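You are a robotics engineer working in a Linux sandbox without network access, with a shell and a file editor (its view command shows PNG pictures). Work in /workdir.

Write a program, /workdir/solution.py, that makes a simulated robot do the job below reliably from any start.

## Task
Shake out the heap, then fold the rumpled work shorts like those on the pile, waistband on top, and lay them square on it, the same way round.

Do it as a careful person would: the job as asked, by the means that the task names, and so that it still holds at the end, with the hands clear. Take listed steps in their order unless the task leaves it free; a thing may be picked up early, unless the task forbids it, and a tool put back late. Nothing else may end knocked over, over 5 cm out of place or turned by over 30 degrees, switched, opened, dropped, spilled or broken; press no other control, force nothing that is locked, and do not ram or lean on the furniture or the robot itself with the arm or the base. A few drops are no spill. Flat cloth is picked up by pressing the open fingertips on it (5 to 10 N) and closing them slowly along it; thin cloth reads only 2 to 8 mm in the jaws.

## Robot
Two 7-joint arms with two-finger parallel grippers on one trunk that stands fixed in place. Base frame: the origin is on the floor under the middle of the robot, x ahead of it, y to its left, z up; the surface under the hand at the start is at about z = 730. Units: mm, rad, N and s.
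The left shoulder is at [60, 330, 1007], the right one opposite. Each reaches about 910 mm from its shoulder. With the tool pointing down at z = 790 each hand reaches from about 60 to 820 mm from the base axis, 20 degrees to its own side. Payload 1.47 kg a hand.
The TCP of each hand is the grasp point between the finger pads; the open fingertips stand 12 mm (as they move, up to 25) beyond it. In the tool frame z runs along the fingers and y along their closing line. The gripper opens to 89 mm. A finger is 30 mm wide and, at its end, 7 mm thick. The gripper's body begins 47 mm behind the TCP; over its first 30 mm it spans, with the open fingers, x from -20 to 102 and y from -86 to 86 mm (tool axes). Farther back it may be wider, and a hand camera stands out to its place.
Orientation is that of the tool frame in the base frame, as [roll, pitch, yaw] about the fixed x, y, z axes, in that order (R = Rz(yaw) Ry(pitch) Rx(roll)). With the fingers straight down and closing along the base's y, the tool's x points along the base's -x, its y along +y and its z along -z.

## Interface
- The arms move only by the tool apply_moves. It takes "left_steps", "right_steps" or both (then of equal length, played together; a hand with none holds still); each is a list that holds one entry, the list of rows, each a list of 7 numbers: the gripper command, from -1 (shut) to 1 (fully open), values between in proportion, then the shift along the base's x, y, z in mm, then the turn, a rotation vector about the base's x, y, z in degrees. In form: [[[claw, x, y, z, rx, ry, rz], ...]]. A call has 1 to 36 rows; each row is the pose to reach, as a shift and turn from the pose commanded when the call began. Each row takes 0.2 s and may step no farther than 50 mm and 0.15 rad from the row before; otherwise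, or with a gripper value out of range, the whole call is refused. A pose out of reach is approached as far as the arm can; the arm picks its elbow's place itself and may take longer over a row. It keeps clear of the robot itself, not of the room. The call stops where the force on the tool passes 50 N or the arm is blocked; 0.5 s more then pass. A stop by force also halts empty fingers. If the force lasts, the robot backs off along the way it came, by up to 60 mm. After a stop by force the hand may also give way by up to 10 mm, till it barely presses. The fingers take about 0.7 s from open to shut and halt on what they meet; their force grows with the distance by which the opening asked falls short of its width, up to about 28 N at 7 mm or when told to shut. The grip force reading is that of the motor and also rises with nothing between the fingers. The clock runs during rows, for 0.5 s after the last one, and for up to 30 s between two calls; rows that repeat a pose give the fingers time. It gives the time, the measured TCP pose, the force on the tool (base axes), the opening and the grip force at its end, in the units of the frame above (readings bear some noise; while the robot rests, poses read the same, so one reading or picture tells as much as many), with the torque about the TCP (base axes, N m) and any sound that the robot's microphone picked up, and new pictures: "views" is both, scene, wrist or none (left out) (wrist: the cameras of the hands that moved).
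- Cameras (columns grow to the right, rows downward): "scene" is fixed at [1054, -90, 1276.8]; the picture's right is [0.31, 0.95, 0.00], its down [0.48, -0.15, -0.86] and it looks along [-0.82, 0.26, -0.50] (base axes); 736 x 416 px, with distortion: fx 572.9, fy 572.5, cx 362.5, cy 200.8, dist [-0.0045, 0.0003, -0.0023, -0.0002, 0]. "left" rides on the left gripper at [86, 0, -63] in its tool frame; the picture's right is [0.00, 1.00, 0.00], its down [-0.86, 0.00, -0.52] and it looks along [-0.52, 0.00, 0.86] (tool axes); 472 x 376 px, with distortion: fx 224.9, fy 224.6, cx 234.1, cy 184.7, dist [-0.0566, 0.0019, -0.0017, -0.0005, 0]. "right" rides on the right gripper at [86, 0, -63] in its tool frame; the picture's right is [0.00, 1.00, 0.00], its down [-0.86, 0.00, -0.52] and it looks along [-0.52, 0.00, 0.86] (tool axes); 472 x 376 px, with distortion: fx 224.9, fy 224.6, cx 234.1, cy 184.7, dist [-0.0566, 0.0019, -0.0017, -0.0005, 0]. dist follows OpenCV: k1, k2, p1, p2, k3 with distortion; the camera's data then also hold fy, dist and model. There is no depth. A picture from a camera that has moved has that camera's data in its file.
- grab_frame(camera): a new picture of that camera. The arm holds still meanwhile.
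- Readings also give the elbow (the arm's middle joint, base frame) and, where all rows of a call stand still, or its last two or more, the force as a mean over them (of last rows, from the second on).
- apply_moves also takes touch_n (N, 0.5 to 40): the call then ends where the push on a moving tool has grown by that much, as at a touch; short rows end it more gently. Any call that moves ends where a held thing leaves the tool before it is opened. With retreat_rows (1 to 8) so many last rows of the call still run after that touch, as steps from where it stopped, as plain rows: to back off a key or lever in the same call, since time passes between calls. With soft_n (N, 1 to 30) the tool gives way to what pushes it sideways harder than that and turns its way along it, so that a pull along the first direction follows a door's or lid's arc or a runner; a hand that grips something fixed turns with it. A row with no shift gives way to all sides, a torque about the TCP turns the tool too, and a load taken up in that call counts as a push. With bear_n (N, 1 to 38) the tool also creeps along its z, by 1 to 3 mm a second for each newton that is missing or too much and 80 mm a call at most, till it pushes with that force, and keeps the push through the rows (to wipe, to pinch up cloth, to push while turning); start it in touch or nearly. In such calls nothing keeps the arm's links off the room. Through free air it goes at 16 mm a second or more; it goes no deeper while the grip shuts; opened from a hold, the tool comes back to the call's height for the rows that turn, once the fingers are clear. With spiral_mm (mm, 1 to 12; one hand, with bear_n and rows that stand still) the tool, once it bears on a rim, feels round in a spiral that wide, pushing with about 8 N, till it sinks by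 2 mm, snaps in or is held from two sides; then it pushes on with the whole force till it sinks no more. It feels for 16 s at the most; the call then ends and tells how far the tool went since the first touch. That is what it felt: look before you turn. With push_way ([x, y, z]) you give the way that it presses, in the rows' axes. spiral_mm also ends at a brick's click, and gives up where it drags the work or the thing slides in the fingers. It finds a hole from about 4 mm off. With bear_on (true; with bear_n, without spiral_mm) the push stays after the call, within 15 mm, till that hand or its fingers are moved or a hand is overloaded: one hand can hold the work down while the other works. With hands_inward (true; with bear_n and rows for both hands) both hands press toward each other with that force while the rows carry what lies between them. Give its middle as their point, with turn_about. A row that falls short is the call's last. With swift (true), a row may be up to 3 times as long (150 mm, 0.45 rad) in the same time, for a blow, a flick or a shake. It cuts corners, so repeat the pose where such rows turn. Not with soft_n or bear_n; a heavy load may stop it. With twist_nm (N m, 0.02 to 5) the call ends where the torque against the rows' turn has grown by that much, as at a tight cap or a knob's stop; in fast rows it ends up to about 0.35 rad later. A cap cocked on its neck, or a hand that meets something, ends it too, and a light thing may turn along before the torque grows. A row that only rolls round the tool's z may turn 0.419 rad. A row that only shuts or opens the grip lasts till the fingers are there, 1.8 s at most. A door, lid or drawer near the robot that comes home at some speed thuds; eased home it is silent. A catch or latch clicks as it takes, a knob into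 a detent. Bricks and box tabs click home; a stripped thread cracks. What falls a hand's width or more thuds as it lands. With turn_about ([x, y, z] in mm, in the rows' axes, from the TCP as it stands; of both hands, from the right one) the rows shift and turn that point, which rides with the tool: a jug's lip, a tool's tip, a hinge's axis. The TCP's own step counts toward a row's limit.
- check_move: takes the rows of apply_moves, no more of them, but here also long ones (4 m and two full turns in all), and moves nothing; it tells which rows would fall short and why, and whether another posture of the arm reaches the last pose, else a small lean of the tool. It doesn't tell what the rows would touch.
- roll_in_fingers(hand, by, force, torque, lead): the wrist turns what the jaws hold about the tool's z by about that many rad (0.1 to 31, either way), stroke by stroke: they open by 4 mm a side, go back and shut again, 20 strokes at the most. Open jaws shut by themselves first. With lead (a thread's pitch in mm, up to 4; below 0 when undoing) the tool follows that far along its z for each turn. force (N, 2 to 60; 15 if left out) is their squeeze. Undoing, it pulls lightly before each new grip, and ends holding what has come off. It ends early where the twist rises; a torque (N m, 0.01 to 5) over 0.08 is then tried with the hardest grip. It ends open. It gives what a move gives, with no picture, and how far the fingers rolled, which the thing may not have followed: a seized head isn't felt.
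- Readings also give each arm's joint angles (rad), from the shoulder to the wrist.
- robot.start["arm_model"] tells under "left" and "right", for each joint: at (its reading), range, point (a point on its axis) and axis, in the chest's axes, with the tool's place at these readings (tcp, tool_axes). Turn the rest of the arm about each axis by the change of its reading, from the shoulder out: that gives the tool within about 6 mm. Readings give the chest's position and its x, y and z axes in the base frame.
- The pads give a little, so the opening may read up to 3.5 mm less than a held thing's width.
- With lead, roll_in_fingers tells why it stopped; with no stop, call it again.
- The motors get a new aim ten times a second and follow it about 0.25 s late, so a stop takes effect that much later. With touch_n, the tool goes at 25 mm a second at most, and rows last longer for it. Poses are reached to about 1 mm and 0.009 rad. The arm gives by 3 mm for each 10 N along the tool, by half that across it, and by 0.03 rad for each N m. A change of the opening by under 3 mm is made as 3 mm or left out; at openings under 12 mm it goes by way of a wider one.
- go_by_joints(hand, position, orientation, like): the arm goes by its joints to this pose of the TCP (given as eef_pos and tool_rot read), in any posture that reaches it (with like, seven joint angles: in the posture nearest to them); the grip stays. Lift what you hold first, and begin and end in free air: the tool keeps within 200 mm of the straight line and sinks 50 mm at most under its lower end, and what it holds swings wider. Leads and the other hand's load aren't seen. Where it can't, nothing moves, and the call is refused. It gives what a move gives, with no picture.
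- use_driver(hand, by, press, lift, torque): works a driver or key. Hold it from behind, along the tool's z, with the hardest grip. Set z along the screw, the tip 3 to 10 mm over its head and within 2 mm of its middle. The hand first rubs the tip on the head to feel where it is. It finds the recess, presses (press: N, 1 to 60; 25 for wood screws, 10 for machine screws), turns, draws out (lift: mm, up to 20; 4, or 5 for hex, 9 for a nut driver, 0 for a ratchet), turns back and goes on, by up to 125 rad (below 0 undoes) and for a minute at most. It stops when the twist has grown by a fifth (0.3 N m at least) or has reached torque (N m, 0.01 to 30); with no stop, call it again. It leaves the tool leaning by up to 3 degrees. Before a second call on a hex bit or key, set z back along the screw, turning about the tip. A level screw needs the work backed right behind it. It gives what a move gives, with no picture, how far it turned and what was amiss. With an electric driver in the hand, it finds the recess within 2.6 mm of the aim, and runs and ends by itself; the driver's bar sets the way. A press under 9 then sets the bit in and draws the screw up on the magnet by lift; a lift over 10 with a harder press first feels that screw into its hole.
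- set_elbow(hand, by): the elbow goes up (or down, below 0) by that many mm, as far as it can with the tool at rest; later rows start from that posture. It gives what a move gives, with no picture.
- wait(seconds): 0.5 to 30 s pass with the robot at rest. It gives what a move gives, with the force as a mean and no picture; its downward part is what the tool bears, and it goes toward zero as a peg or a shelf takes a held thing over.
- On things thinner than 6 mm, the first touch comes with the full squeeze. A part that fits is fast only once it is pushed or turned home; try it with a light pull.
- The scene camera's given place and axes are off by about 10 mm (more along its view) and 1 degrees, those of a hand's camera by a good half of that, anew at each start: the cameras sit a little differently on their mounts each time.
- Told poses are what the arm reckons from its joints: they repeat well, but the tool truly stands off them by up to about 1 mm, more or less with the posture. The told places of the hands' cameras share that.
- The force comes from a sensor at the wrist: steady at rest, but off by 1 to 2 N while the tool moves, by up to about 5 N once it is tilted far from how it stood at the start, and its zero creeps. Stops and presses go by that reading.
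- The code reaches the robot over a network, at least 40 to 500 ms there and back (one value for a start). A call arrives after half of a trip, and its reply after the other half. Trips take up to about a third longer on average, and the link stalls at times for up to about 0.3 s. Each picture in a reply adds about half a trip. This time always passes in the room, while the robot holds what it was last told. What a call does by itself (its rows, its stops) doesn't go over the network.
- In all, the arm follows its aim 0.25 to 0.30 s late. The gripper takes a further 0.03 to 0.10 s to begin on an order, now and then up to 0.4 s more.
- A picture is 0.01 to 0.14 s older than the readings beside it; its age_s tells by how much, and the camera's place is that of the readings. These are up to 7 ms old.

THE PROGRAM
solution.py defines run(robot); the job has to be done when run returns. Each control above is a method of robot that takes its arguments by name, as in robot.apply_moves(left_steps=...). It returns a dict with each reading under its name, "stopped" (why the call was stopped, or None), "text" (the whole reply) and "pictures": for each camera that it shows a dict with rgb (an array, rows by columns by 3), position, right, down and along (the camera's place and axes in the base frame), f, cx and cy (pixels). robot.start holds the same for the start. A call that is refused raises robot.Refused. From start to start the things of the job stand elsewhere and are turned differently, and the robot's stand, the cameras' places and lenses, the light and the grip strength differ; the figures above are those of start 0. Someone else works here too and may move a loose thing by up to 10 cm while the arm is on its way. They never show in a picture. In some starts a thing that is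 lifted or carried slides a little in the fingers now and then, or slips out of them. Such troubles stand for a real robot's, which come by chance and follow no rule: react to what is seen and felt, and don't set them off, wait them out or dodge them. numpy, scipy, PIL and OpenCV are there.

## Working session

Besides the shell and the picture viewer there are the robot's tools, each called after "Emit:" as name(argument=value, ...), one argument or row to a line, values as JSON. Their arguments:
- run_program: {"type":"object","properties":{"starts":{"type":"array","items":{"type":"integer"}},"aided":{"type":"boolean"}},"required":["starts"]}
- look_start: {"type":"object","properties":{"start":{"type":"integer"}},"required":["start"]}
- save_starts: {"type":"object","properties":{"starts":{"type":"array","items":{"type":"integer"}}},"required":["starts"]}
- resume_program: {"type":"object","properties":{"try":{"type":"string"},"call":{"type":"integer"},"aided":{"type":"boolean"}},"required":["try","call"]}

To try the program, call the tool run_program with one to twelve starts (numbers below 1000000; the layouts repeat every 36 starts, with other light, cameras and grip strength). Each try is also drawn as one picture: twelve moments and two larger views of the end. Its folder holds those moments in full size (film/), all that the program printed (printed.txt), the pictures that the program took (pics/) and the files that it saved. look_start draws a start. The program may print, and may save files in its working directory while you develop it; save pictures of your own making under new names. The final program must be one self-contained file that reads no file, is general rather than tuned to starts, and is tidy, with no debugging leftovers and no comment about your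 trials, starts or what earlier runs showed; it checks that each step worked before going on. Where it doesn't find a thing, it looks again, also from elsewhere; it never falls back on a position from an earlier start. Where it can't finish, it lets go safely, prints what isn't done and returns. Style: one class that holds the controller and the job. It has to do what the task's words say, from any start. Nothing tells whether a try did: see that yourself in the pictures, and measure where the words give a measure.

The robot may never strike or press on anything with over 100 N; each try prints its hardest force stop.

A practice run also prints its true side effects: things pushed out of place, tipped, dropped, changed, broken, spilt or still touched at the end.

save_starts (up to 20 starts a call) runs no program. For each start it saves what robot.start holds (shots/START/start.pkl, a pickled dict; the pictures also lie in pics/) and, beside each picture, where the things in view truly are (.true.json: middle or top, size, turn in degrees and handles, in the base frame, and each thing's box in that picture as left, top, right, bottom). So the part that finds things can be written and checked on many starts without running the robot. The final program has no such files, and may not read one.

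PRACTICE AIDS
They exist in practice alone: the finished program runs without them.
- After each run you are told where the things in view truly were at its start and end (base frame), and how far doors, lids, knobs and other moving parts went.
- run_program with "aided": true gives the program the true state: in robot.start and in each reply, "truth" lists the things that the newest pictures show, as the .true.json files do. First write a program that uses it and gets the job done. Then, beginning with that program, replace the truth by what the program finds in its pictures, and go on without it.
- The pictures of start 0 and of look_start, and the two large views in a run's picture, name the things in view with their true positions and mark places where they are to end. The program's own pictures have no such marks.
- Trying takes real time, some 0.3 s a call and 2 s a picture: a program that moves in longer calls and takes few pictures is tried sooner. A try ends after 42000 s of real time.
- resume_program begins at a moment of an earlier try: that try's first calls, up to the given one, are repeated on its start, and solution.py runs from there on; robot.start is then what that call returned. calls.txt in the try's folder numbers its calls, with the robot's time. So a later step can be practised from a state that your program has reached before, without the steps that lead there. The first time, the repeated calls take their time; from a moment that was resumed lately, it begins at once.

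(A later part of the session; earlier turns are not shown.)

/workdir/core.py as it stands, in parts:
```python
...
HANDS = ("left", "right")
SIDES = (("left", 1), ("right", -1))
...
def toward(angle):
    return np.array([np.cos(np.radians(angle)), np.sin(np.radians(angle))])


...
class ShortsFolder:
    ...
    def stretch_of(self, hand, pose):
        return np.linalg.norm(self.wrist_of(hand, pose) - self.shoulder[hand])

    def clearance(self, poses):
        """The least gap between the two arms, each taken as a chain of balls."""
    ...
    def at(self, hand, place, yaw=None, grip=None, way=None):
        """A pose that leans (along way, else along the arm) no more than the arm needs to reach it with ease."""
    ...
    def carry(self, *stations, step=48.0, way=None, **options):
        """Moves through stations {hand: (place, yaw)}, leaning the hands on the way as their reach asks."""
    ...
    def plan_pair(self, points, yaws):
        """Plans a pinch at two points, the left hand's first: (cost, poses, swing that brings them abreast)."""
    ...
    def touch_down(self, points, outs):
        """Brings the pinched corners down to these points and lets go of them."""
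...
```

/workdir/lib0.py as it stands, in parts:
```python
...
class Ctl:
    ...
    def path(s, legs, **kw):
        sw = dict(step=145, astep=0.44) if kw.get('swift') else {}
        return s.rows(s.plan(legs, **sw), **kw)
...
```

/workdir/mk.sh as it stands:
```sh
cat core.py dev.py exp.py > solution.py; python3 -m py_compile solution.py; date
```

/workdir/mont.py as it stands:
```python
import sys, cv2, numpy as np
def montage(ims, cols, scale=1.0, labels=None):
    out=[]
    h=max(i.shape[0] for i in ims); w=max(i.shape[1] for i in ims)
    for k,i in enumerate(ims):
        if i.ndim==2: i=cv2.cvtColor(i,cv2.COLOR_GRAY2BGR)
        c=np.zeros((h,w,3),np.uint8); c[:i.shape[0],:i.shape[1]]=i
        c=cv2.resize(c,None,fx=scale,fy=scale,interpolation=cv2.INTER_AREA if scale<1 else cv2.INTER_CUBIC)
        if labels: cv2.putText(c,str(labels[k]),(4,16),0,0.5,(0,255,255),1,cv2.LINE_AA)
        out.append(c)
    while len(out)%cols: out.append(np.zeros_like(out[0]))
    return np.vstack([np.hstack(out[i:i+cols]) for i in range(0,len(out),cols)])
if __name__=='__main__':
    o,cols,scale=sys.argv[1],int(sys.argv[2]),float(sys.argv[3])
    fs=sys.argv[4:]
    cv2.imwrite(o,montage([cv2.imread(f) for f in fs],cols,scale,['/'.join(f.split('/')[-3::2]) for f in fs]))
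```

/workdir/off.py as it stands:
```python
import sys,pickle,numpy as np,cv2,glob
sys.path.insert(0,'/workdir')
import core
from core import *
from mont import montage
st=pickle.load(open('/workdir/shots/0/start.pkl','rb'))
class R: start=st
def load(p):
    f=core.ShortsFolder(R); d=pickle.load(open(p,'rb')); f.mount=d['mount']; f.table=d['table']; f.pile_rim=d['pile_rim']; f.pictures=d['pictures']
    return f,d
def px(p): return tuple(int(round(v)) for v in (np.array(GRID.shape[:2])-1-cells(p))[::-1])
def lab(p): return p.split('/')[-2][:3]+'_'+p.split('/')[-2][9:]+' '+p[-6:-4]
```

```bash
cd /workdir && sed -n 800,1160p core.py
```

```text
    def lift_pair(self, poses, swing, widest, yaws=None):
        """Brings two pinched places up abreast, draws the cloth between them taut and shakes it. Returns the gap."""
        swung = {h: np.clip(poses[h][3] + swing, -110, 135) for h in HANDS}
        yaws = swung if yaws is None else {h: np.clip(swung[h] + wrap(yaws[h] - swung[h], 180), -135, 135) for h in HANDS}
        first = np.linalg.norm((poses["left"] - poses["right"])[:2])
        gap, middle = min(first - 10, widest), (poses["left"] + poses["right"])[:2] / 2
        stations = []
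        for part in (0.0, 0.33, 0.67, 1.0):
            half = toward(90 - swing * (1 - part)) * (first - 10 + (gap - first + 10) * part) / 2
            centre = middle + (np.array([560, 180]) - middle) * part
            stations.append({h: ([*(centre + side * half), self.table + 170 + 430 * part],
                                 poses[h][3] + (yaws[h] - poses[h][3]) * part) for h, side in SIDES})
        self.carry(*stations)
        if gap < widest - 5:
            self.move({h: self.shifted(h, [0, side * (widest - gap) / 2, 0]) for h, side in SIDES}, touch_n=2.5)
            self.move({h: self.shifted(h, [0, -3 * side, 0]) for h, side in SIDES})
        self.shake(HANDS)
        return self.pose["left"][1] - self.pose["right"][1]

    def abreast(self, x, y, height, gap):
        return {h: ([x, y + side * gap / 2, self.table + height], None) for h, side in SIDES}

    def lay_toward_robot(self, gap):
        """Draws what hangs from both hands over the table, so that its lower end lies far from the robot."""
        room = min(self.free_width(), self.edge + 600) - self.edge
        y = self.edge + room / 2 + 10
        far = min(y + 60, 60 + gap / 2)
        self.carry(*(self.abreast(*station) for station in (
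            (790, far, 560, gap), (815, far, 410, gap), (660, (y + far) / 2, 390, gap), (300, y, 45, min(gap, room - 70)))))
        self.let_go(HANDS)

    def lay_flat(self, gap, outs, aside):
        """Lays shorts that hang by the waist, hems near and the right seam just over the table's edge."""
        y = self.edge + HOLD_WIDTH - OVERHANG - 3 + aside
        self.carry(*(self.abreast(x, y, height, gap) for x, height in ((215, 560), (220, 425), (380, 395), (690, 75))))
        self.touch_down({h: np.array([712, y + side * gap / 2]) for h, side in SIDES}, outs)

    def lay_sideways(self, gap, outs):
        """Lays shorts that hang by the waist with the waistband along the table's edge, so the hands can change ends."""
        yaws = {h: self.pose[h][3] for h in HANDS}

        def station(y, height, turn):
            return {h: ([*((555, y) + side * gap / 2 * toward(90 + turn)), self.table + height],
                        np.clip(yaws[h] + turn, -135, 135)) for h, side in SIDES}
        self.carry(station(200, 570, -30), station(230, 520, -60), station(250, 440, -82), station(250, 300, -82),
                   station(50, 75, -82))
        self.touch_down({h: np.array(place[:2]) for h, (place, _) in station(25, 0, -82).items()},
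                        {h: toward(heading(out) - 82) for h, out in outs.items()})

    def touch_down(self, points, outs):
        """Brings the pinched corners down to these points and lets go of them."""
        self.holding = set()
        poses = {h: self.stance(h, points[h], self.pose[h][3], 45, self.table + 6, turns=[0])[0] for h in HANDS}
        if all(pose is not None for pose in poses.values()) and self.move(poses, step=25):
            self.smooth_out(outs)
        else:
            self.let_go(HANDS)

    def shows_back(self, mask):
        """Whether the back lies up: there the seam under the waistband runs straight, in front it dips."""
        edge, inward, whole = self.waistband(mask)
        if not whole or self.history.count("turn") >= 2:
            return None
        seam = edge[1:-1] + 42 * inward
        way, depth = np.linalg.norm(seam - seam[0], axis=1), seam @ inward - distance_to(mask)(seam)
        first, middle, last = (np.median(depth[np.argsort(abs(way - at))[:12]]) for at in (65, 185, 305))
        return middle - (first + last) / 2 < 7.5

    def hold_by_waist(self, mask):
        """Takes the shorts by their waistband and lays them flat, front up. Returns False if it is not at hand."""
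        edge, inward, whole = self.waistband(mask)
        if edge is None or np.linalg.norm(edge[-1] - edge[0]) < 280:
            return False
        whole = whole and np.linalg.norm(edge[-1] - edge[0]) > 345
        grips = []
        for end, corner in ((edge, True), (edge[::-1] if whole else edge[:-12][:72][::-1], whole)):
            along = unit(end[20] - end[3])
            deeper = unit(inward - (inward @ along) * along)
            point = end[0] + (26 * along + 26 * deeper if corner else 40 * deeper)
            if not self.on_table(point) or distance_to(mask)(point)[0] > -8:
                return False
            grips.append((point, -unit(deeper + corner * along), corner))
        grips.sort(key=lambda grip: grip[0] @ [-inward[1], inward[0]])
        back, options = self.shows_back(mask) if whole else None, []
        for turned, (left, right) in enumerate((grips, grips[::-1])):
            cost, poses, swing = self.plan_pair([left[0], right[0]], [heading(left[1]) + 90, heading(right[1]) + 90])
            wrong = back is not None and back != turned
            options.append((cost + 1e3 * wrong, poses, swing, wrong, dict(left=left, right=right)))
        _, poses, swing, wrong, grips = min(options, key=lambda option: option[0])
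        if poses is None:
            return False
        self.history.append("turn" if wrong else "waist" if whole else "band")
        if self.pinch(poses, {h: grips[h][1] for h in HANDS}, 45):
            slants = {h: 45 * side * grips[h][2] for h, side in SIDES}
            gap = self.lift_pair(poses, swing, 375, {h: slants[h] - 90 for h in HANDS})
            outs = {h: toward(slants[h]) for h in HANDS}
            if wrong:
                self.lay_sideways(gap, outs)
            else:
                self.lay_flat(gap, outs, np.sign(sum(slants.values())) * (172 - gap / 2))
        return True

    def hold_by_tips(self, mask):
        """Takes the shorts by two corners far apart, spreads and shakes them. Returns False if none will do."""
        grips, pairs = self.tip_grips(mask), []
        just_held = [any(np.linalg.norm(grip[0] - point) < 100 for point in self.released) for grip in grips]
        for i, a in enumerate(grips):
            for j, b in enumerate(grips[:i]):
                length = way_through(mask, a[0], b[0])
                fresh = just_held[i] + just_held[j] < (1 if self.history[-1] in ("waist", "band") else 2)
                if length > 400 and np.linalg.norm(a[0] - b[0]) > 200 and fresh:
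                    pairs.append((length + 0.5 * (min(a[2], 100) + min(b[2], 100)), a, b))
        for _, a, b in sorted(pairs, key=lambda pair: -pair[0])[:3]:
            _, poses, swing = min((self.plan_pair([left[0], right[0]], [left[1], right[1]])
                                   for left, right in ((a, b), (b, a))), key=lambda plan: plan[0])
            if poses:
                self.history.append("tips")
                if self.pinch(poses):
                    self.lay_toward_robot(self.lift_pair(poses, swing, 570))
                return True
        return False

    def spread(self, mask, smooth):
        """Takes the shorts one step nearer to lying flat; a hold that has just left them creased is not repeated."""
        if self.has_room() and self.history:
            spent = self.history[-1] == "waist" and not smooth or self.history[-2:] == ["band"] * 2
            if not spent and self.hold_by_waist(mask):
                return
            if self.history[-1] in ("one", "tips", "band", "waist", "turn") and self.history[-3:] != ["tips"] * 3 \
                    and self.hold_by_tips(mask):
                return
        self.history.append("one")
        self.hang_by_one(mask)

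    # ---- Folding ----

    @staticmethod
    def sides_at(mask, place, s):
        """How far the silhouette reaches to the right and to the left of the centre line, s from the waist."""
        across = np.arange(-380, 380, 1.0)
        inside = across[distance_to(mask)(placed(np.c_[np.full(len(across), -s), across], place)) < 0]
        return (inside.min(), inside.max()) if len(inside) else (0.0, 0.0)

    def lies_flat(self, mask):
        """The shorts' place if they lie flat with their hems near; else None."""
        place, misfit = fit(FLAT, mask, [0], self.edge)
        limit = min(13 + 3 * self.history.count("waist"), 24)
        return place if np.percentile(abs(misfit), 90) < limit else None

    def lack_of_room(self, place):
        """How far flat shorts have to go to the left, lest they slide off the table once they are halved."""
        return self.edge + HOLD_WIDTH - OVERHANG - placed([-HOLD_AT, 0], place)[1]

    def lies_halved(self, mask):
        """The shorts' place if one leg lies on the other; else None."""
        place, misfit = fit(HALF, mask, [0], self.edge)
        return place if np.percentile(abs(misfit), 90) < 24 and abs(place[2]) < 12 else None

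    def fold_in_half(self, mask, place):
        """Lays the left leg on the right one. Returns True if the hands kept their hold."""
        left, poses, start, end, outs = toward(place[2] + 90), {}, {}, {}, {}
        drag = max(self.lack_of_room(place), 0) * left
        for hand, s, inset, short in (("left", 100, 13 if ALONG else 22, (0, 0)), ("right", 425, 17, (8, 8))):
            rim = [np.array([-at, self.sides_at(mask, place, at)[1]]) for at in (s - 20, s, s + 20)]
            along = unit(rim[0] - rim[2])
            out = np.array([-along[1], along[0]])
            point = rim[1] - inset * out
            start[hand], end[hand] = placed(point, place) + drag, placed(point * [1, -1] + short, place) + drag
            outs[hand] = placed(out, [0, 0, place[2]])
            yaw = heading(outs[hand]) - 90 * (hand == "left" and not ALONG)
            poses[hand] = self.stance(hand, start[hand], yaw, 30, self.table)[0]
        if any(pose is None for pose in poses.values()):
            return False
        if not self.pinch({h: pose - np.r_[drag, np.zeros(5)] for h, pose in poses.items()}, outs, 40):
            return False
        self.holding, legs = set(), []
        if np.linalg.norm(drag) > 3:
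            self.move({h: self.shifted(h, np.r_[drag, -12]) for h in HANDS}, step=12)
        for part, rise in ((0.06, 0.25), (0.25, 0.6), (0.5, 0.78), (0.75, 0.6), (0.94, 0.25), (1, 0)):
            legs.append({})
            for h in HANDS:
                tip = np.r_[start[h] + (end[h] - start[h]) * part,
                            self.table + 12 + rise * np.linalg.norm(end[h] - start[h]) / 2]
                yaw = poses[h][3] + part * wrap(2 * (place[2] - poses[h][3]), 180)
                lean = self.at(h, tip + (0, 0, 24), yaw, way=toward(yaw) if h == "left" and not ALONG else None)[4:6]
                legs[-1][h] = self.tipped(tip, yaw, lean)
        held = self.move(*legs[:4], step=40)
        held = self.move(*legs[4:], step=25) and held and self.holds(*HANDS)
        self.move(dict({h: self.shifted(h, grip=-0.1) for h in HANDS}, rows=3), {"rows": 2},
                  dict({h: self.shifted(h, np.r_[-15 * left, 4], -0.1) for h in HANDS}, rows=3),
                  {h: self.shifted(h, np.r_[-30 * left, 60], -0.1) for h in HANDS})
        self.released = []
        return held

    def lay_down_seam(self, place):
        """Brushes the upper leg's side seam down, which the fold leaves standing."""
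        self.sweep([(placed([-s, 65 - width], place), placed([-s, -12 - width], place))
                    for s, width in ((135, 235), (40, 192))], self.table + 6)

    def take_at_fold(self, mask, place):
        """Grips all layers at either end of the cross fold. Returns the gap between the fingertips, or None."""
        left, inset = toward(place[2] + 90), INSET
        fold = placed([-HOLD_AT, self.sides_at(mask, place, HOLD_AT - 20)[1]], place)
        pose = self.stance("left", fold - inset * left, place[2], 0, self.table + 4, turns=[0])[0]
        pull = max(self.edge - OVERHANG + HOLD_WIDTH - fold[1], 0)
        seam = fold - left * (fold[1] - self.edge + 6) / left[1]
        if pose is None or not self.pinch({"left": pose}, {"left": left}, inset + 20, press=8):
            return None
        self.holding = set()
        self.move({"left": pose + np.r_[pull * left, 10, np.zeros(4)]}, step=15)

        def beside(back, height, grip):
            pose = self.tipped([*(seam - back * left), self.table + height], place[2], 85 * left)
            return {"right": np.r_[pose[:6], grip]}
        if self.move(beside(80, 170, 0.5), beside(80, 0, 0.5)) and self.move(beside(0, 0, 0.5), step=25):
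            self.move(dict(beside(0, 4, SHUT), rows=5), {"rows": 2})
        if not self.holds(*HANDS):
            self.let_go(HANDS)
            return None
        self.holding = set(HANDS)
        return np.linalg.norm(fold - seam) + pull - inset

    def hanging_offset(self):
        """How far to the left of the left fingertips the centre fold hangs."""
        picture = self.look(left=self.pose["left"])["left"]
        tip = self.pose["left"][:3] + 24 * self.rotation(self.pose["left"])[:, 2]
        across = np.arange(-60, 70.0)
        level = placed(np.stack(np.meshgrid(np.arange(-14, 44, 2.0), across, indexing="ij"), -1), [*tip[:2], self.pile[2]])
        u, v = self.project(picture, np.dstack([level, np.full(level.shape[:2], tip[2] - 230)]))
        colour = cv2.remap(picture["rgb"].astype(np.float32), u, v, cv2.INTER_LINEAR)
        cloth = ndimage.median_filter(self.blueness(colour), 3) > self.blue_level(picture)
        return float(np.clip(across[0] + np.percentile(np.cumprod(cloth, 1).sum(1), 75), -10, 45))

    def drape_on_pile(self, gap):
        """Lets both ends hang from the cross fold and draws them onto the pile, the legs underneath."""
        turn = heading(self.pose["right"][4:6]) - 90
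        yaw = self.pose["left"][3] - turn
        here = (self.pose["left"][:3] + 24 * self.rotation(self.pose["left"])[:, 2])[:2]

        def hold(point, angle, height, low=0.0):
            left = toward(angle + 90)
            return {"left": self.tipped([*point, height], yaw + angle, 10 * (1 - low) * toward(angle)),
                    "right": self.tipped([*(point - (gap - 1) * left), height], angle, (85 - 25 * low) * left)}

        def over(u, v, height, low=0.0):
            return hold(placed([u, v], self.pile), self.pile[2], self.table + PILE_TOP + height, low)
        self.move(hold(here, turn, self.table + 40), hold(here, turn, self.table + 370), step=35)
        self.shake(HANDS, 60)
        v = HAND_V
        self.move(over(200, v, 280), {"rows": 3})
        self.hanging_offset()
        self.move(over(200, v, 212), over(110, v, 200), over(10, v, 115, 0.4), step=20)
        self.holding = set()
        for _ in range(2):
            if self.move(over(-75, v, 40, 0.9), over(136 - HOLD_AT, v, 15, 1), step=15):
                break
        out = {h: np.r_[side * toward(self.pile[2] + 90), 0] for h, side in SIDES}
        self.move(dict({h: self.shifted(h, (0, 0, 4), -0.6) for h in HANDS}, rows=3), {"rows": 2})
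        self.move({h: self.shifted(h, 50 * out[h]) for h in HANDS}, step=15)
        self.move({h: self.shifted(h, 10 * out[h] + (0, 0, 50)) for h in HANDS},
                  {h: self.at(h, self.pose[h][:3] + 70 * out[h] + (0, 0, 220)) for h in HANDS})
        self.move({"right": self.rest_pose("right")})

    def measure_packet(self):
        """How far the cloth on the pile reaches beyond its near, right, far and left edge, and where the waist ends."""
        mask = self.view_pile(self.pile[:2], PILE_TOP + 4)
        rim = placed(outline(mask) - self.pile[:2], [0, 0, -self.pile[2]])
        beyond = np.r_[PACKET.min(0) - rim.min(0), rim.max(0) - PACKET.max(0)]
        score, seam = max((self.trace_seam(placed([u, 125], self.pile), toward(self.pile[2] - 90),
                                           toward(self.pile[2] + 180), 140, self.table + PILE_TOP + 12)
                           for u in (95, 120, 145, 170)), key=lambda traced: traced[0])
        waist = placed(seam - self.pile[:2], [0, 0, -self.pile[2]])[:, 0] + 42 - PACKET[:, 0].max()
        return beyond, waist if score > 10 else None

    def lies_neatly(self):
        beyond, waist = self.measure_packet()
        return True

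    def lift_off_pile(self):
        """Takes the badly laid shorts off the pile again."""
        self.make_room()
        pose = self.stance("left", placed([-40, 30], self.pile), self.pile[2], 90, self.table + PILE_TOP + 10)[0]
        if pose is None or not any(self.pinch({"left": pose}, opening=opening, press=5) for opening in (35, 50)):
            raise Unfinished("the shorts lie on the pile, but not neatly")
        self.carry({"left": ([*pose[:2], self.table + 480], None)})
        self.shake_and_draw_out()

    # ---- The job ----

    def advance(self):
        """Looks at the shorts and takes the next step. Returns True once they lie neatly on the pile."""
        mask = self.survey()
        if not self.history:
            self.feel_table(mask)
        last, place = self.history[-1] if self.history else None, None
        if last in ("halved", "take") and "halved" in self.history[-3:]:
            halved = self.lies_halved(mask)
            if halved is not None:
                return self.lay_on_pile(mask, halved)
        if last in ("waist", "band", "missed") and self.history[-3:] != ["missed"] * 3:
            place = self.lies_flat(mask)
        if place is not None and -10 < self.lack_of_room(place) < 60 and abs(place[2]) < 6 and not self.shows_back(mask):
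            self.history.append("halved" if self.fold_in_half(mask, place) else "missed")
        else:
            self.spread(self.survey() if self.make_room(mask) else mask, place is not None)
        return False

    def lay_on_pile(self, mask, place):
        """Brings the pile within reach of both hands, then folds the halved shorts across onto it."""
        self.check_pile()
        if np.linalg.norm((self.pile - NEAR_SPOT)[:2]) > 40:
            self.lay_down_seam(place)
            if not self.move_board(NEAR_SPOT, 15, mask) and np.linalg.norm((self.pile - NEAR_SPOT)[:2]) > 40:
                self.history.append("missed")
            return False
        self.rest()
        self.history.append("take")
        gap = self.take_at_fold(mask, place)
        if gap is None:
            return False
        self.drape_on_pile(gap)
        if self.lies_neatly():
            return True
        self.history.append("one")
        self.lift_off_pile()
        self.find_pile()
        return False

    def fold_onto_pile(self):
        self.get_bearings()
        for _ in range(ROUNDS):
            try:
                if self.advance():
                    return
            except Slipped:
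                self.history.append("missed")
                self.put_down()
        raise Unfinished("the shorts could not be folded neatly")

    def tidy_up(self):
        """Lets go, slides the board back to its place and takes the hands away."""
        if any(pose[6] < OPEN or pose[2] < self.table + 150 for pose in self.pose.values()):
            self.put_down()
        self.rest()
        if self.home is not None:
            self.move_board(self.home, 12)
            self.rest()
            if np.linalg.norm((self.pile - self.home)[:2]) > 40 or abs(self.pile[2] - self.home[2]) > 20:
                raise Unfinished("the board is not back in its place")

    def work(self):
        for step in (self.fold_onto_pile, self.tidy_up):
            try:
                step()
            except (Unfinished, self.robot.Refused) as trouble:
                print("Not done:", trouble)
```

```bash
cd /workdir && cat dev.py exp.py tmp/side.py tmp/dry.py fin.py tops.py tmp/half.py
```

```text
import os, pickle, time, json
class Tap:
    def __init__(s, robot, owner):
        s.r = robot; s.start = robot.start; s.Refused = robot.Refused; s.n = 0; s.o = owner; s.truth = None; s.pile = None; s.t0 = time.time()
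    def __getattr__(s, name):
        def call(**kw):
            t0 = time.time(); s.n += 1
            try: l = getattr(s.r, name)(**kw)
            except s.Refused as e:
                s.o.log('REFUSED', s.n, name, e); raise
            if name == 'check_move': return l
            for t in l.get('truth') or []:
                if t['name'] == 'blue work shorts': s.truth = t
                if t['name'].startswith('folded') and t['centre'][2] > 759: s.pile = t
            if 't' not in l: return l
            notes = [x[:170] for x in l['text'].split('\n') if (':' not in x[:26] and not x.startswith(('left joints', 'right joints'))) or 'sound' in x]
            opts = {k: v for k, v in kw.items() if not k.endswith('_steps') and k not in ('views', 'like', 'position', 'orientation')}
            notes = [x for x in notes if not x.startswith('hardest')]
            s.o.log('#%d' % s.n, name[:5], opts or '', 't%.1f' % l['t'], 'r%.0f' % (time.time()-t0), *['%s%s F%s w%s/%.0f e%d q%s' % (h[0], np.round(l[h+'_eef_pos']).astype(int).tolist(), l[h+'_wrist_force'], l[h+'_width'], l[h+'_finger_force'], l[h+'_elbow'][1], np.round(np.array(l[h+'_joint angles'])[[2,4,6]], 1).tolist()) for h in HANDS if h+'_steps' in kw or kw.get('hand') == h], *notes)
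            return l
        return call

class Dev(ShortsFolder):
    KEEP = ('robot', 'reading')
    def __init__(s, robot, state=None):
        s.k = 0
        tap = Tap(robot, s)
        if state is None: super().__init__(tap)
        else:
            s.__dict__.update(pickle.load(open(state, 'rb'))); s.robot = tap; s.reading = robot.start; tap.n = s.calls
    def log(s, *a):
        with open('log.txt', 'a') as f: print(*a, file=f)
    def note(s, *a):
        s.log('==', *a); print(*a, flush=True)
    def save(s, tag=''):
        s.calls = s.robot.n
        pickle.dump({k: v for k, v in s.__dict__.items() if k not in s.KEEP}, open('state_%d.pkl' % s.calls, 'wb'))
        s.log('== saved', tag, 'call', s.calls, s.robot.truth and s.robot.truth['centre'], s.robot.pile and s.robot.pile['centre'], s.pile.round())
    film = None; mask = None; drapes = 0; limit = 400; redo_until = 0
    def play(s, rows, **o):
        if s.film and o.get('views') == 'none' and 'bear_n' not in o: o['views'] = s.film
        return super().play(rows, **o)
    def filmed(s, kind, f, *a):
        s.film = kind
        try: return f(*a)
        finally: s.film = None
    def advance(s):
        if s.reading['t'] > s.limit and s.history[-1] not in ('halved', 'take', 'waist'):
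            s.survey(); s.draw('end', s.mask); raise Unfinished('time')
        s.save(' '.join(s.history[-3:]))
        return super().advance()
    def survey(s):
        s.mask = super().survey(); s.seen = s.pictures; s.polys = []
        return s.mask
    def waistband(s, mask):
        r = super().waistband(mask)
        if r[0] is not None: s.polys.append(r[0]); s.log('== band', round(np.linalg.norm(r[0][-1]-r[0][0])), r[2])
        return r
    def pinch(s, poses, *a, **k):
        tag = s.history[-1] if not s.stage else s.stage
        s.draw(tag, s.mask, [p[:2] for p in poses.values()], s.polys, pictures=s.seen); s.log('==', tag, [np.round(p).astype(int).tolist() for p in poses.values()])
        ok = super().pinch(poses, *a, **k)
        if not ok: s.log('== pinch failed')
        return ok
    stage = None
    def brief(s):
        t = s.robot.truth
        return t and (np.round(t['own_corners']+[t['neck']]).astype(int).tolist(), t['top_z'], t['lies_open'])
    def lies_flat(s, mask):
        place, m = fit(FLAT, mask, [0], s.edge); r = super().lies_flat(mask); s.polys.append(placed(FLAT, place))
        s.log('== flat fit', place.round(1), np.percentile(abs(m), [50, 90, 100]).round(1), r is not None, s.brief()); return r
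    def lies_halved(s, mask):
        place, m = fit(HALF, mask, [0], s.edge); r = super().lies_halved(mask); s.polys.append(placed(HALF, place))
        s.log('== half fit', place.round(1), np.percentile(abs(m), [50, 90, 100]).round(1), r is not None, s.brief()); return r
    def lift_pair(s, *a):
        g = super().lift_pair(*a); s.log('== gap', round(g)); return g
    def fold_in_half(s, *a):
        s.stage = 'fold'
        try: return s.filmed('scene', super().fold_in_half, *a)
        finally: s.stage = None
    def drape_on_pile(s, *a):
        return s.filmed('both', super().drape_on_pile, *a)
    def hanging_offset(s):
        d = super().hanging_offset(); s.log('== offset', d); return d
    def shows_back(s, mask):
        r = super().shows_back(mask); t = s.robot.truth; c = np.array(t['own_corners']) if t else None
        s.log('== back', r, t and bool(np.cross((c[2]+c[3]-c[0]-c[1]), c[2]-c[3])[2] > 0)); return r
    def lay_down_seam(s, place):
        s.draw('halved', s.mask, [], s.polys, pictures=s.seen)
        super().lay_down_seam(place)
        if PRESS:
            s.survey(); s.log('== swept', s.brief())
            low = s.stance('left', placed([-18, -172], place), place[2], 15, s.table+14)[0]
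            s.move({'left': low+[0, 0, 80, 0, 0, 0, 0]}, {'left': low}); s.move({'left': low}, {'rows': 35}, bear_n=PRESS)
            s.move({'left': s.shifted('left', (0, 0, 60))}); s.survey(); s.log('== pressed', s.brief())
    def put_down(s):
        s.log('== put down', s.holding); return super().put_down()
    def measure_packet(s):
        beyond, waist = super().measure_packet(); pile = s.pile; s.drapes += 1
        s.draw('final', None, [], [placed(PACKET, pile)], height=s.table+50)
        t = s.robot.truth; loc = lambda p: np.r_[placed(np.array(p[:2])-pile[:2], [0, 0, -pile[2]]), p[2]-774].round().astype(int).tolist()
        s.log('== final beyond', beyond.round(), 'waist', None if waist is None else waist[[0, -1]].round(), *(('top', t['top_z']-774, 'corners', [loc(p) for p in t['corners']], 'own', [loc(p) for p in t['own_corners']], 'neck', loc(t['neck'])) if t else ()))
        pictures = s.pictures; s.move({'left': s.rest_pose('left')})
        side = s.look(right=s.eye([*placed([0, -330], pile), s.table+230], pile[2]+80, 70*toward(pile[2]+80)))['right']
        cv2.imwrite('side_%d.png' % s.drapes, side['rgb'][..., ::-1]); s.move({'right': s.rest_pose('right')}); s.pictures = pictures
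        s.save('draped')
        return beyond, waist
    def lies_neatly(s):
        return super().lies_neatly() and s.reading['t'] > s.redo_until
    def draw(s, tag, mask=None, marks=(), polys=(), pictures=None, height=None):
        pictures = pictures or s.pictures
        tot = np.zeros(GRID.shape[:2]+(3,)); W = np.zeros(GRID.shape[:2])
        for p in pictures:
            c, sh = s.top_view(p, height or s.table+6); w = sh*(1e-12+ndimage.distance_transform_edt(sh)**3); tot += c*w[..., None]; W += w
        im = np.clip(tot/np.maximum(W, 1e-13)[..., None]*1.35, 0, 255).astype(np.uint8)
        px = lambda p: tuple(int(round(v)) for v in cells(p)[::-1])
        if mask is not None and mask.any():
            for p in outline(mask)[::4]: im[px(p)[::-1]] = (255, 255, 0)
        for poly in polys: cv2.polylines(im, [np.array([px(p) for p in poly])], True, (0, 255, 255), 1)
        t = s.robot.truth
        if t:
            for p, col in zip(t['own_corners']+[t['neck']], [(255, 0, 0), (255, 128, 0), (0, 255, 0), (0, 160, 0), (255, 255, 255)]): cv2.circle(im, px(p), 3, col, -1)
        for p in marks: cv2.drawMarker(im, px(p), (255, 0, 255), cv2.MARKER_TILTED_CROSS, 10, 2)
        s.k += 1
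        im = np.ascontiguousarray(im[::-1, ::-1, ::-1])
        cv2.putText(im, '%s c%d %s' % (tag, s.robot.n, t['lies_open'] if t else ''), (im.shape[1]-330, im.shape[0]-6), 0, 0.5, (255, 255, 255), 1, cv2.LINE_AA)
        cv2.imwrite('top_%02d.png' % s.k, im)
        pickle.dump(dict(mask=mask, truth=t, pictures=pictures, mount=s.mount, table=s.table, pile_rim=s.pile_rim, tag=tag, pile=s.pile, held=s.released, history=s.history, true_pile=s.robot.pile), open('top_%02d.pkl' % s.k, 'wb'))

STARTS = [0, 16, 9, 17, 19, 23, 8, 10, 18, 15, 24, 27]
def run(robot):
    global ALONG, INSET, HAND_V, PRESS, HOLD_AT
    n = STARTS.index(int(os.getcwd().split('start')[-1]))
    ALONG = n % 2 == 1
    HOLD_AT, INSET, HAND_V = ((254, 24, 134), (272, 32, 126))[n // 2 % 2]
    PRESS = 15 * (n % 3 == 0)
    s = Dev(robot)
    s.log('== variant', ALONG, HOLD_AT, INSET, PRESS)
    s.tidy_up = lambda: None
    s.work()
    print(' '.join(s.history), '| real', round(time.time()-s.robot.t0))
import sys; sys.path.insert(0,'/workdir')
from off import *
f=core.ShortsFolder(R); f.edge=-78; f.pile=np.array([500.,700,0]); gap=340
yaws={'left':-45,'right':45}
def station(y,height,turn): return {h: f.at(h,[*((555,y)+side*gap/2*toward(90+turn)),730+height],np.clip(yaws[h]+turn,-135,135)) for h,side in SIDES}
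for a in ((200,570,-30),(230,520,-60),(250,440,-82),(300,440,-82),(350,440,-82),(250,300,-82),(320,300,-82),(50,75,-82)):
    p=station(*a); print(a,round(f.clearance(p)),[(p[h].round().astype(int).tolist(),round(f.stretch_of(h,p[h]))) for h in HANDS])
for y in (25,60,100):
    e={h:(555,y)+side*gap/2*toward(8) for h,side in SIDES}
    r=f.plan_pair([e['right'],e['left']],[-45-82+90,45-82+90]); print(y,r, r[1] and f.clearance(r[1]))
"""dry run of solution.py on a kinematic fake robot with recorded survey pictures"""
import sys, os, pickle, glob, random, numpy as np
from scipy.spatial.transform import Rotation as Rot
sys.path.insert(0, '/workdir'); os.makedirs('/tmp/dry_start1', exist_ok=True); os.chdir('/tmp/dry_start1')
import solution as S
st = pickle.load(open('/workdir/shots/0/start.pkl', 'rb'))
class Fake:
    class Refused(Exception): pass
    start = st
    def __init__(s, slip): s.r = dict(st, stopped=None, text=''); s.slip = slip; s.n = 0
    def apply_moves(s, views='none', **kw):
        r = dict(s.r, stopped=None, text=''); s.n += 1
        for h in S.HANDS:
            if h+'_steps' not in kw: continue
            rows = np.array(kw[h+'_steps'][0]); k = 3 if kw.get('swift') else 1
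            assert 1 <= len(rows) <= 36 and abs(rows[:, 0]).max() <= 1
            d = np.linalg.norm(np.diff(np.vstack([[0, 0, 0], rows[:, 1:4]]), axis=0), axis=1).max()
            R = Rot.from_rotvec(np.vstack([[0, 0, 0], rows[:, 4:]]), degrees=True); a = (R[1:]*R[:-1].inv()).magnitude().max()
            assert d <= 50*k and a <= .15*k, (d, a)
            r[h+'_eef_pos'] = list(np.array(r[h+'_eef_pos'])+rows[-1, 1:4])
            r[h+'_tool_rot'] = list((R[-1]*Rot.from_euler('xyz', r[h+'_tool_rot'])).as_euler('xyz'))
            was = r[h+'_width']; r[h+'_width'] = 4. if rows[-1, 0] == -1 else (rows[-1, 0]+1)*44.5
            if was == 4 and r[h+'_width'] == 4 and random.random() < s.slip: r[h+'_width'] = 0.; r['stopped'] = 'x'; r['text'] = 'stopped in row 1 (%s hand): the held thing left the tool' % h
            elif was == 0 and r[h+'_width'] == 4: r[h+'_width'] = 0.
            q = list(r[h+'_joint angles']); P = np.array(r[h+'_eef_pos']); yaw = s.owner.want[h]
            q[6] = np.radians(yaw-S.heading(P-s.owner.shoulder[h]))*(1 if h == 'left' else -1); q[2] = 0; r[h+'_joint angles'] = q
            if s.owner.stretch_of(h, np.r_[P, yaw, s.owner.lean[h], 0]) > 649: print('FAR', h, P.round(), s.owner.history[-1:])
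        r['t'] += .2*len(rows)+.6; r['pictures'] = {h: dict(s.owner.pictures[0]) for h in S.HANDS} if s.owner.pictures else {}
        s.r = r; return r
base = getattr(S, 'Dev', S.ShortsFolder)
class Dry(base):
    limit = 1e9; redo_until = 0
    want = {}; lean = {}
    def play(s, rows, **o):
        for h, p in rows[-1].items(): s.want[h] = p[3]; s.lean[h] = p[4:6]
        return super().play(rows, **o)
    def get_bearings(s):
        d = s.data[0]; s.mount = d['mount']; s.pile = d['pile']; s.pile_rim = d['pile_rim']; s.home = s.pile.copy(); s.edge = -78.; s.pictures = d['pictures']
    def survey(s):
        s.rest(); d = s.data[min(s.i, len(s.data)-1)]; s.i += 1; s.pictures = s.seen = d['pictures']; s.mask = d['mask']; s.polys = []; return d['mask']
    def find_pile(s): s.pile_rim = S.placed(S.PACKET, s.pile); return True
    def view_pile(s, middle, height): return S.fill(S.placed(S.PACKET, s.pile))
    def push_board(s, way, length, turn, mask):
        ok = super().push_board(way, length, turn, mask)
        if ok: s.pile = s.pile+np.r_[length*S.toward(s.pile[2]+way+turn/2), turn]; s.find_pile()
        return ok
    def save(s, tag=''): pass
for seed, (run, slip, redo) in enumerate([(sys.argv[1], 0, 0), (sys.argv[1], 0, 1e9), (sys.argv[1], .08, 0), (sys.argv[2], .03, 0)]):
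    random.seed(seed); S.ROUNDS = 11
    f = Fake(slip); s = Dry(f); f.owner = s; s.i = 0; s.redo_until = redo
    s.data = [d for d in (pickle.load(open(p, 'rb')) for p in sorted(glob.glob('/workdir/runs/%s/top_*.pkl' % run))) if d['tag'] != 'final' and (d['tag'] != 'patted' or d['mask'] is not None)]
    for d in s.data:
        if d['mask'] is None:
            s.mount = d['mount']; s.pile_rim = d['pile_rim']; d['mask'] = s.blobs(s.cloth_map(d['pictures'], 736))[0]
    s.data.insert(1, s.data[1])
    s.work(); print(s.history, f.n, round(f.r['t']))
# fin.py RUN tag starts... : crops of the tagged top views round the pile / half fold
import sys,glob,pickle,cv2,numpy as np
from mont import montage
run,tags=sys.argv[1],sys.argv[2].split(',')
ims=[];lab=[]
for s in sys.argv[3:] or sorted((d.split('start')[-1] for d in glob.glob('runs/%s_*'%run)),key=int):
    fs=sorted(glob.glob('runs/%s_start%s/top_*.pkl'%(run,s)))
    ds=[(f,pickle.load(open(f,'rb'))) for f in fs]
    for tag in tags:
        onpile=tag.endswith('*'); t=tag.rstrip('*')
        c=[(f,d) for f,d in ds if d['tag']==t and (d['mask'] is None)==onpile]
        if not c: continue
        f,d=c[-1]; im=cv2.imread(f[:-3]+'png')
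        if onpile:
            r,q=int(439-(d['pile'][0]-140)/2),int(629-(d['pile'][1]+260)/2); im=im[r-110:r+110,q-110:q+110]
        else: im=im[120:400,385:575]
        ims.append(im); lab.append('%s %s'%(s,t))
n=len(ims); cols=4 if tags[0].endswith('*') and n<=12 else 6 if n<=12 else 8
cv2.imwrite('tmp/a.png',montage(ims,cols,min(1.7,1500/cols/ims[0].shape[1]),lab))
import sys,glob,cv2
from mont import montage
# tops.py scale cols dirs...
ims=[];lab=[]
sc,cols=float(sys.argv[1]),int(sys.argv[2])
for d in sys.argv[3:]:
    sel=None
    if ':' in d: d,sel=d.split(':')
    fs=sorted(glob.glob(d+'/top_*.png'))
    if sel: fs=[fs[int(i)] for i in sel.split(',') if -len(fs)<=int(i)<len(fs)]
    for f in fs: ims.append(cv2.imread(f)[40:,210:]); lab.append(d.split('/')[-1]+' '+f[-6:-4])
cv2.imwrite('tmp/a.png',montage(ims,cols,sc,lab))
# half.py RUN : sharp rectified views of the half-folded shorts (tag 'take')
import sys; sys.path.insert(0,'/workdir')
from off import *
ims=[];lb=[]
for p in sorted(glob.glob('runs/%s_*/top_*.pkl'%sys.argv[1])):
    f,d=load(p)
    if d['tag']!=sys.argv[2] or d['mask'] is None: continue
    X,Y=np.meshgrid(np.arange(780,230,-1.),np.arange(210,-140,-1.),indexing='ij'); P=np.dstack([X,Y,np.full(X.shape,738.)])
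    tot=0;W=0
    for pic in d['pictures']:
        u,v=f.project(pic,P); c=cv2.remap(pic['rgb'].astype(np.float32),u,v,cv2.INTER_CUBIC); sh=cv2.remap(f.clear_of_fingers(pic),u,v,cv2.INTER_NEAREST)>0
        w=sh*(1e-9+ndimage.distance_transform_edt(sh)**4); tot=tot+c*w[...,None]; W=W+w
    im=tot/np.maximum(W,1e-12)[...,None]; g=np.median(im[200:300,150:200]); im=np.ascontiguousarray(np.clip((im-g)*2.6+130,0,255).astype(np.uint8)[...,::-1])
    t=d['truth']
    if t:
        for q,col in zip(t['own_corners']+[t['neck']],[(0,0,255),(0,128,255),(0,255,0),(0,160,0),(255,255,255)]):
            cv2.circle(im,(int(210-q[1]),int(780-q[0])),3,col,-1); cv2.putText(im,'%d'%(q[2]-730),(int(215-q[1]),int(780-q[0])),0,.5,col,1)
    ims.append(im); lb.append(lab(p))
cv2.imwrite('tmp/a.png',montage(ims,min(len(ims),4 if len(ims)<=8 else 6),1.05 if len(ims)<=8 else .72,lb))
```

```bash
cd /workdir && cat > tmp/side.py <<'E'
import sys; sys.path.insert(0,'/workdir')
from off import *
f=core.ShortsFolder(R); f.edge=-78; f.pile=np.array([500.,700,0]); gap=340
yaws={'left':-45,'right':45}
def station(y,height,turn): return {h: f.at(h,[*((555,y)+side*gap/2*toward(90+turn)),730+height],np.clip(yaws[h]+turn,-135,135)) for h,side in SIDES}
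for a in ((200,570,-30),(250,520,-45),(280,430,-50),(280,330,-52),(260,330,-55),(170,200,-68),(90,75,-82),(80,75,-80),(60,20,-82)):
    p=station(*a); print(a,round(f.clearance(p)),[(p[h].round().astype(int).tolist(),round(f.stretch_of(h,p[h]))) for h in HANDS])
for y in (25,60,100):
  for t in (8,14,20):
    e={h:(555,y)+side*gap/2*toward(t) for h,side in SIDES}
    r=f.plan_pair([e['right'],e['left']],[-45-90+t+90,45-90+t+90]); print(y,t,r[0], r[1] and round(f.clearance(r[1])))
E
python3 tmp/side.py
```

```text
(200, 570, -30) 148 [([640, 347, 1300, -75, 30, 1, 1], 611), ([470, 53, 1300, 15, 20, 19, 1], 607)]
(250, 520, -45) 122 [([675, 370, 1250, -90, 28, 2, 1], 607), ([435, 130, 1250, 0, 15, 19, 1], 609)]
(280, 430, -50) 99 [([685, 389, 1160, -95, 16, 2, 1], 611), ([425, 171, 1160, -5, 8, 11, 1], 614)]
(280, 330, -52) 91 [([689, 385, 1060, -97, 4, 0, 1], 613), ([421, 175, 1060, -7, 1, 2, 1], 613)]
(260, 330, -55) 84 [([694, 358, 1060, -100, 6, 0, 1], 608), ([416, 162, 1060, -10, 0, 0, 1], 611)]
(170, 200, -68) 72 [([713, 234, 930, -113, 0, 0, 1], 608), ([397, 106, 930, -23, 0, 0, 1], 505)]
(90, 75, -82) 57 [([723, 114, 805, -127, 2, -1, 1], 615), ([387, 66, 805, -37, 0, 0, 1], 440)]
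(80, 75, -80) 68 [([722, 110, 805, -125, 2, -1, 1], 615), ([388, 50, 805, -35, 0, 0, 1], 429)]
(60, 20, -82) 73 [([723, 84, 750, -127, 4, -1, 1], 615), ([387, 36, 750, -37, 0, 0, 1], 415)]
25 8 61.57446519009147 51
25 14 66.16794872156854 36
25 20 inf None
60 8 63.00204184689106 65
60 14 68.9061762162882 52
60 20 75.49834525760804 40
100 8 67.97144757410017 76
100 14 72.50712703021155 67
100 20 78.8750750869239 51
```

```bash
cd /workdir && python3 - <<'E'
s=open('core.py').read()
s=s.replace("""        self.carry(station(200, 570, -30), station(230, 520, -60), station(250, 440, -82), station(250, 300, -82),
                   station(50, 75, -82))
        self.touch_down({h: np.array(place[:2]) for h, (place, _) in station(25, 0, -82).items()},""","""        self.carry(station(200, 570, -30), station(280, 430, -50), station(270, 330, -54), station(170, 200, -68),
                   station(90, 75, -82))
        self.touch_down({h: np.array(place[:2]) for h, (place, _) in station(70, 0, -82).items()},""")
open('core.py','w').write(s)
E
sh mk.sh && timeout 550 python3 tmp/dry.py 019_start2 019_start5 2>&1 | tail -20
```

```text
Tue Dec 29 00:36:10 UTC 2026
['one', 'tips', 'tips', 'turn', 'turn', 'waist', 'halved', 'take'] 154 331
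Not done: the shorts could not be folded neatly
['one', 'tips', 'tips', 'turn', 'turn', 'waist', 'halved', 'take', 'one', 'tips', 'tips'] 207 443
['one', 'tips', 'tips', 'turn', 'turn', 'waist', 'missed', 'halved', 'take'] 137 282
Not done: the shorts could not be folded neatly
['one', 'one', 'tips', 'tips', 'tips', 'one', 'tips', 'tips', 'tips', 'waist', 'halved'] 181 374
```

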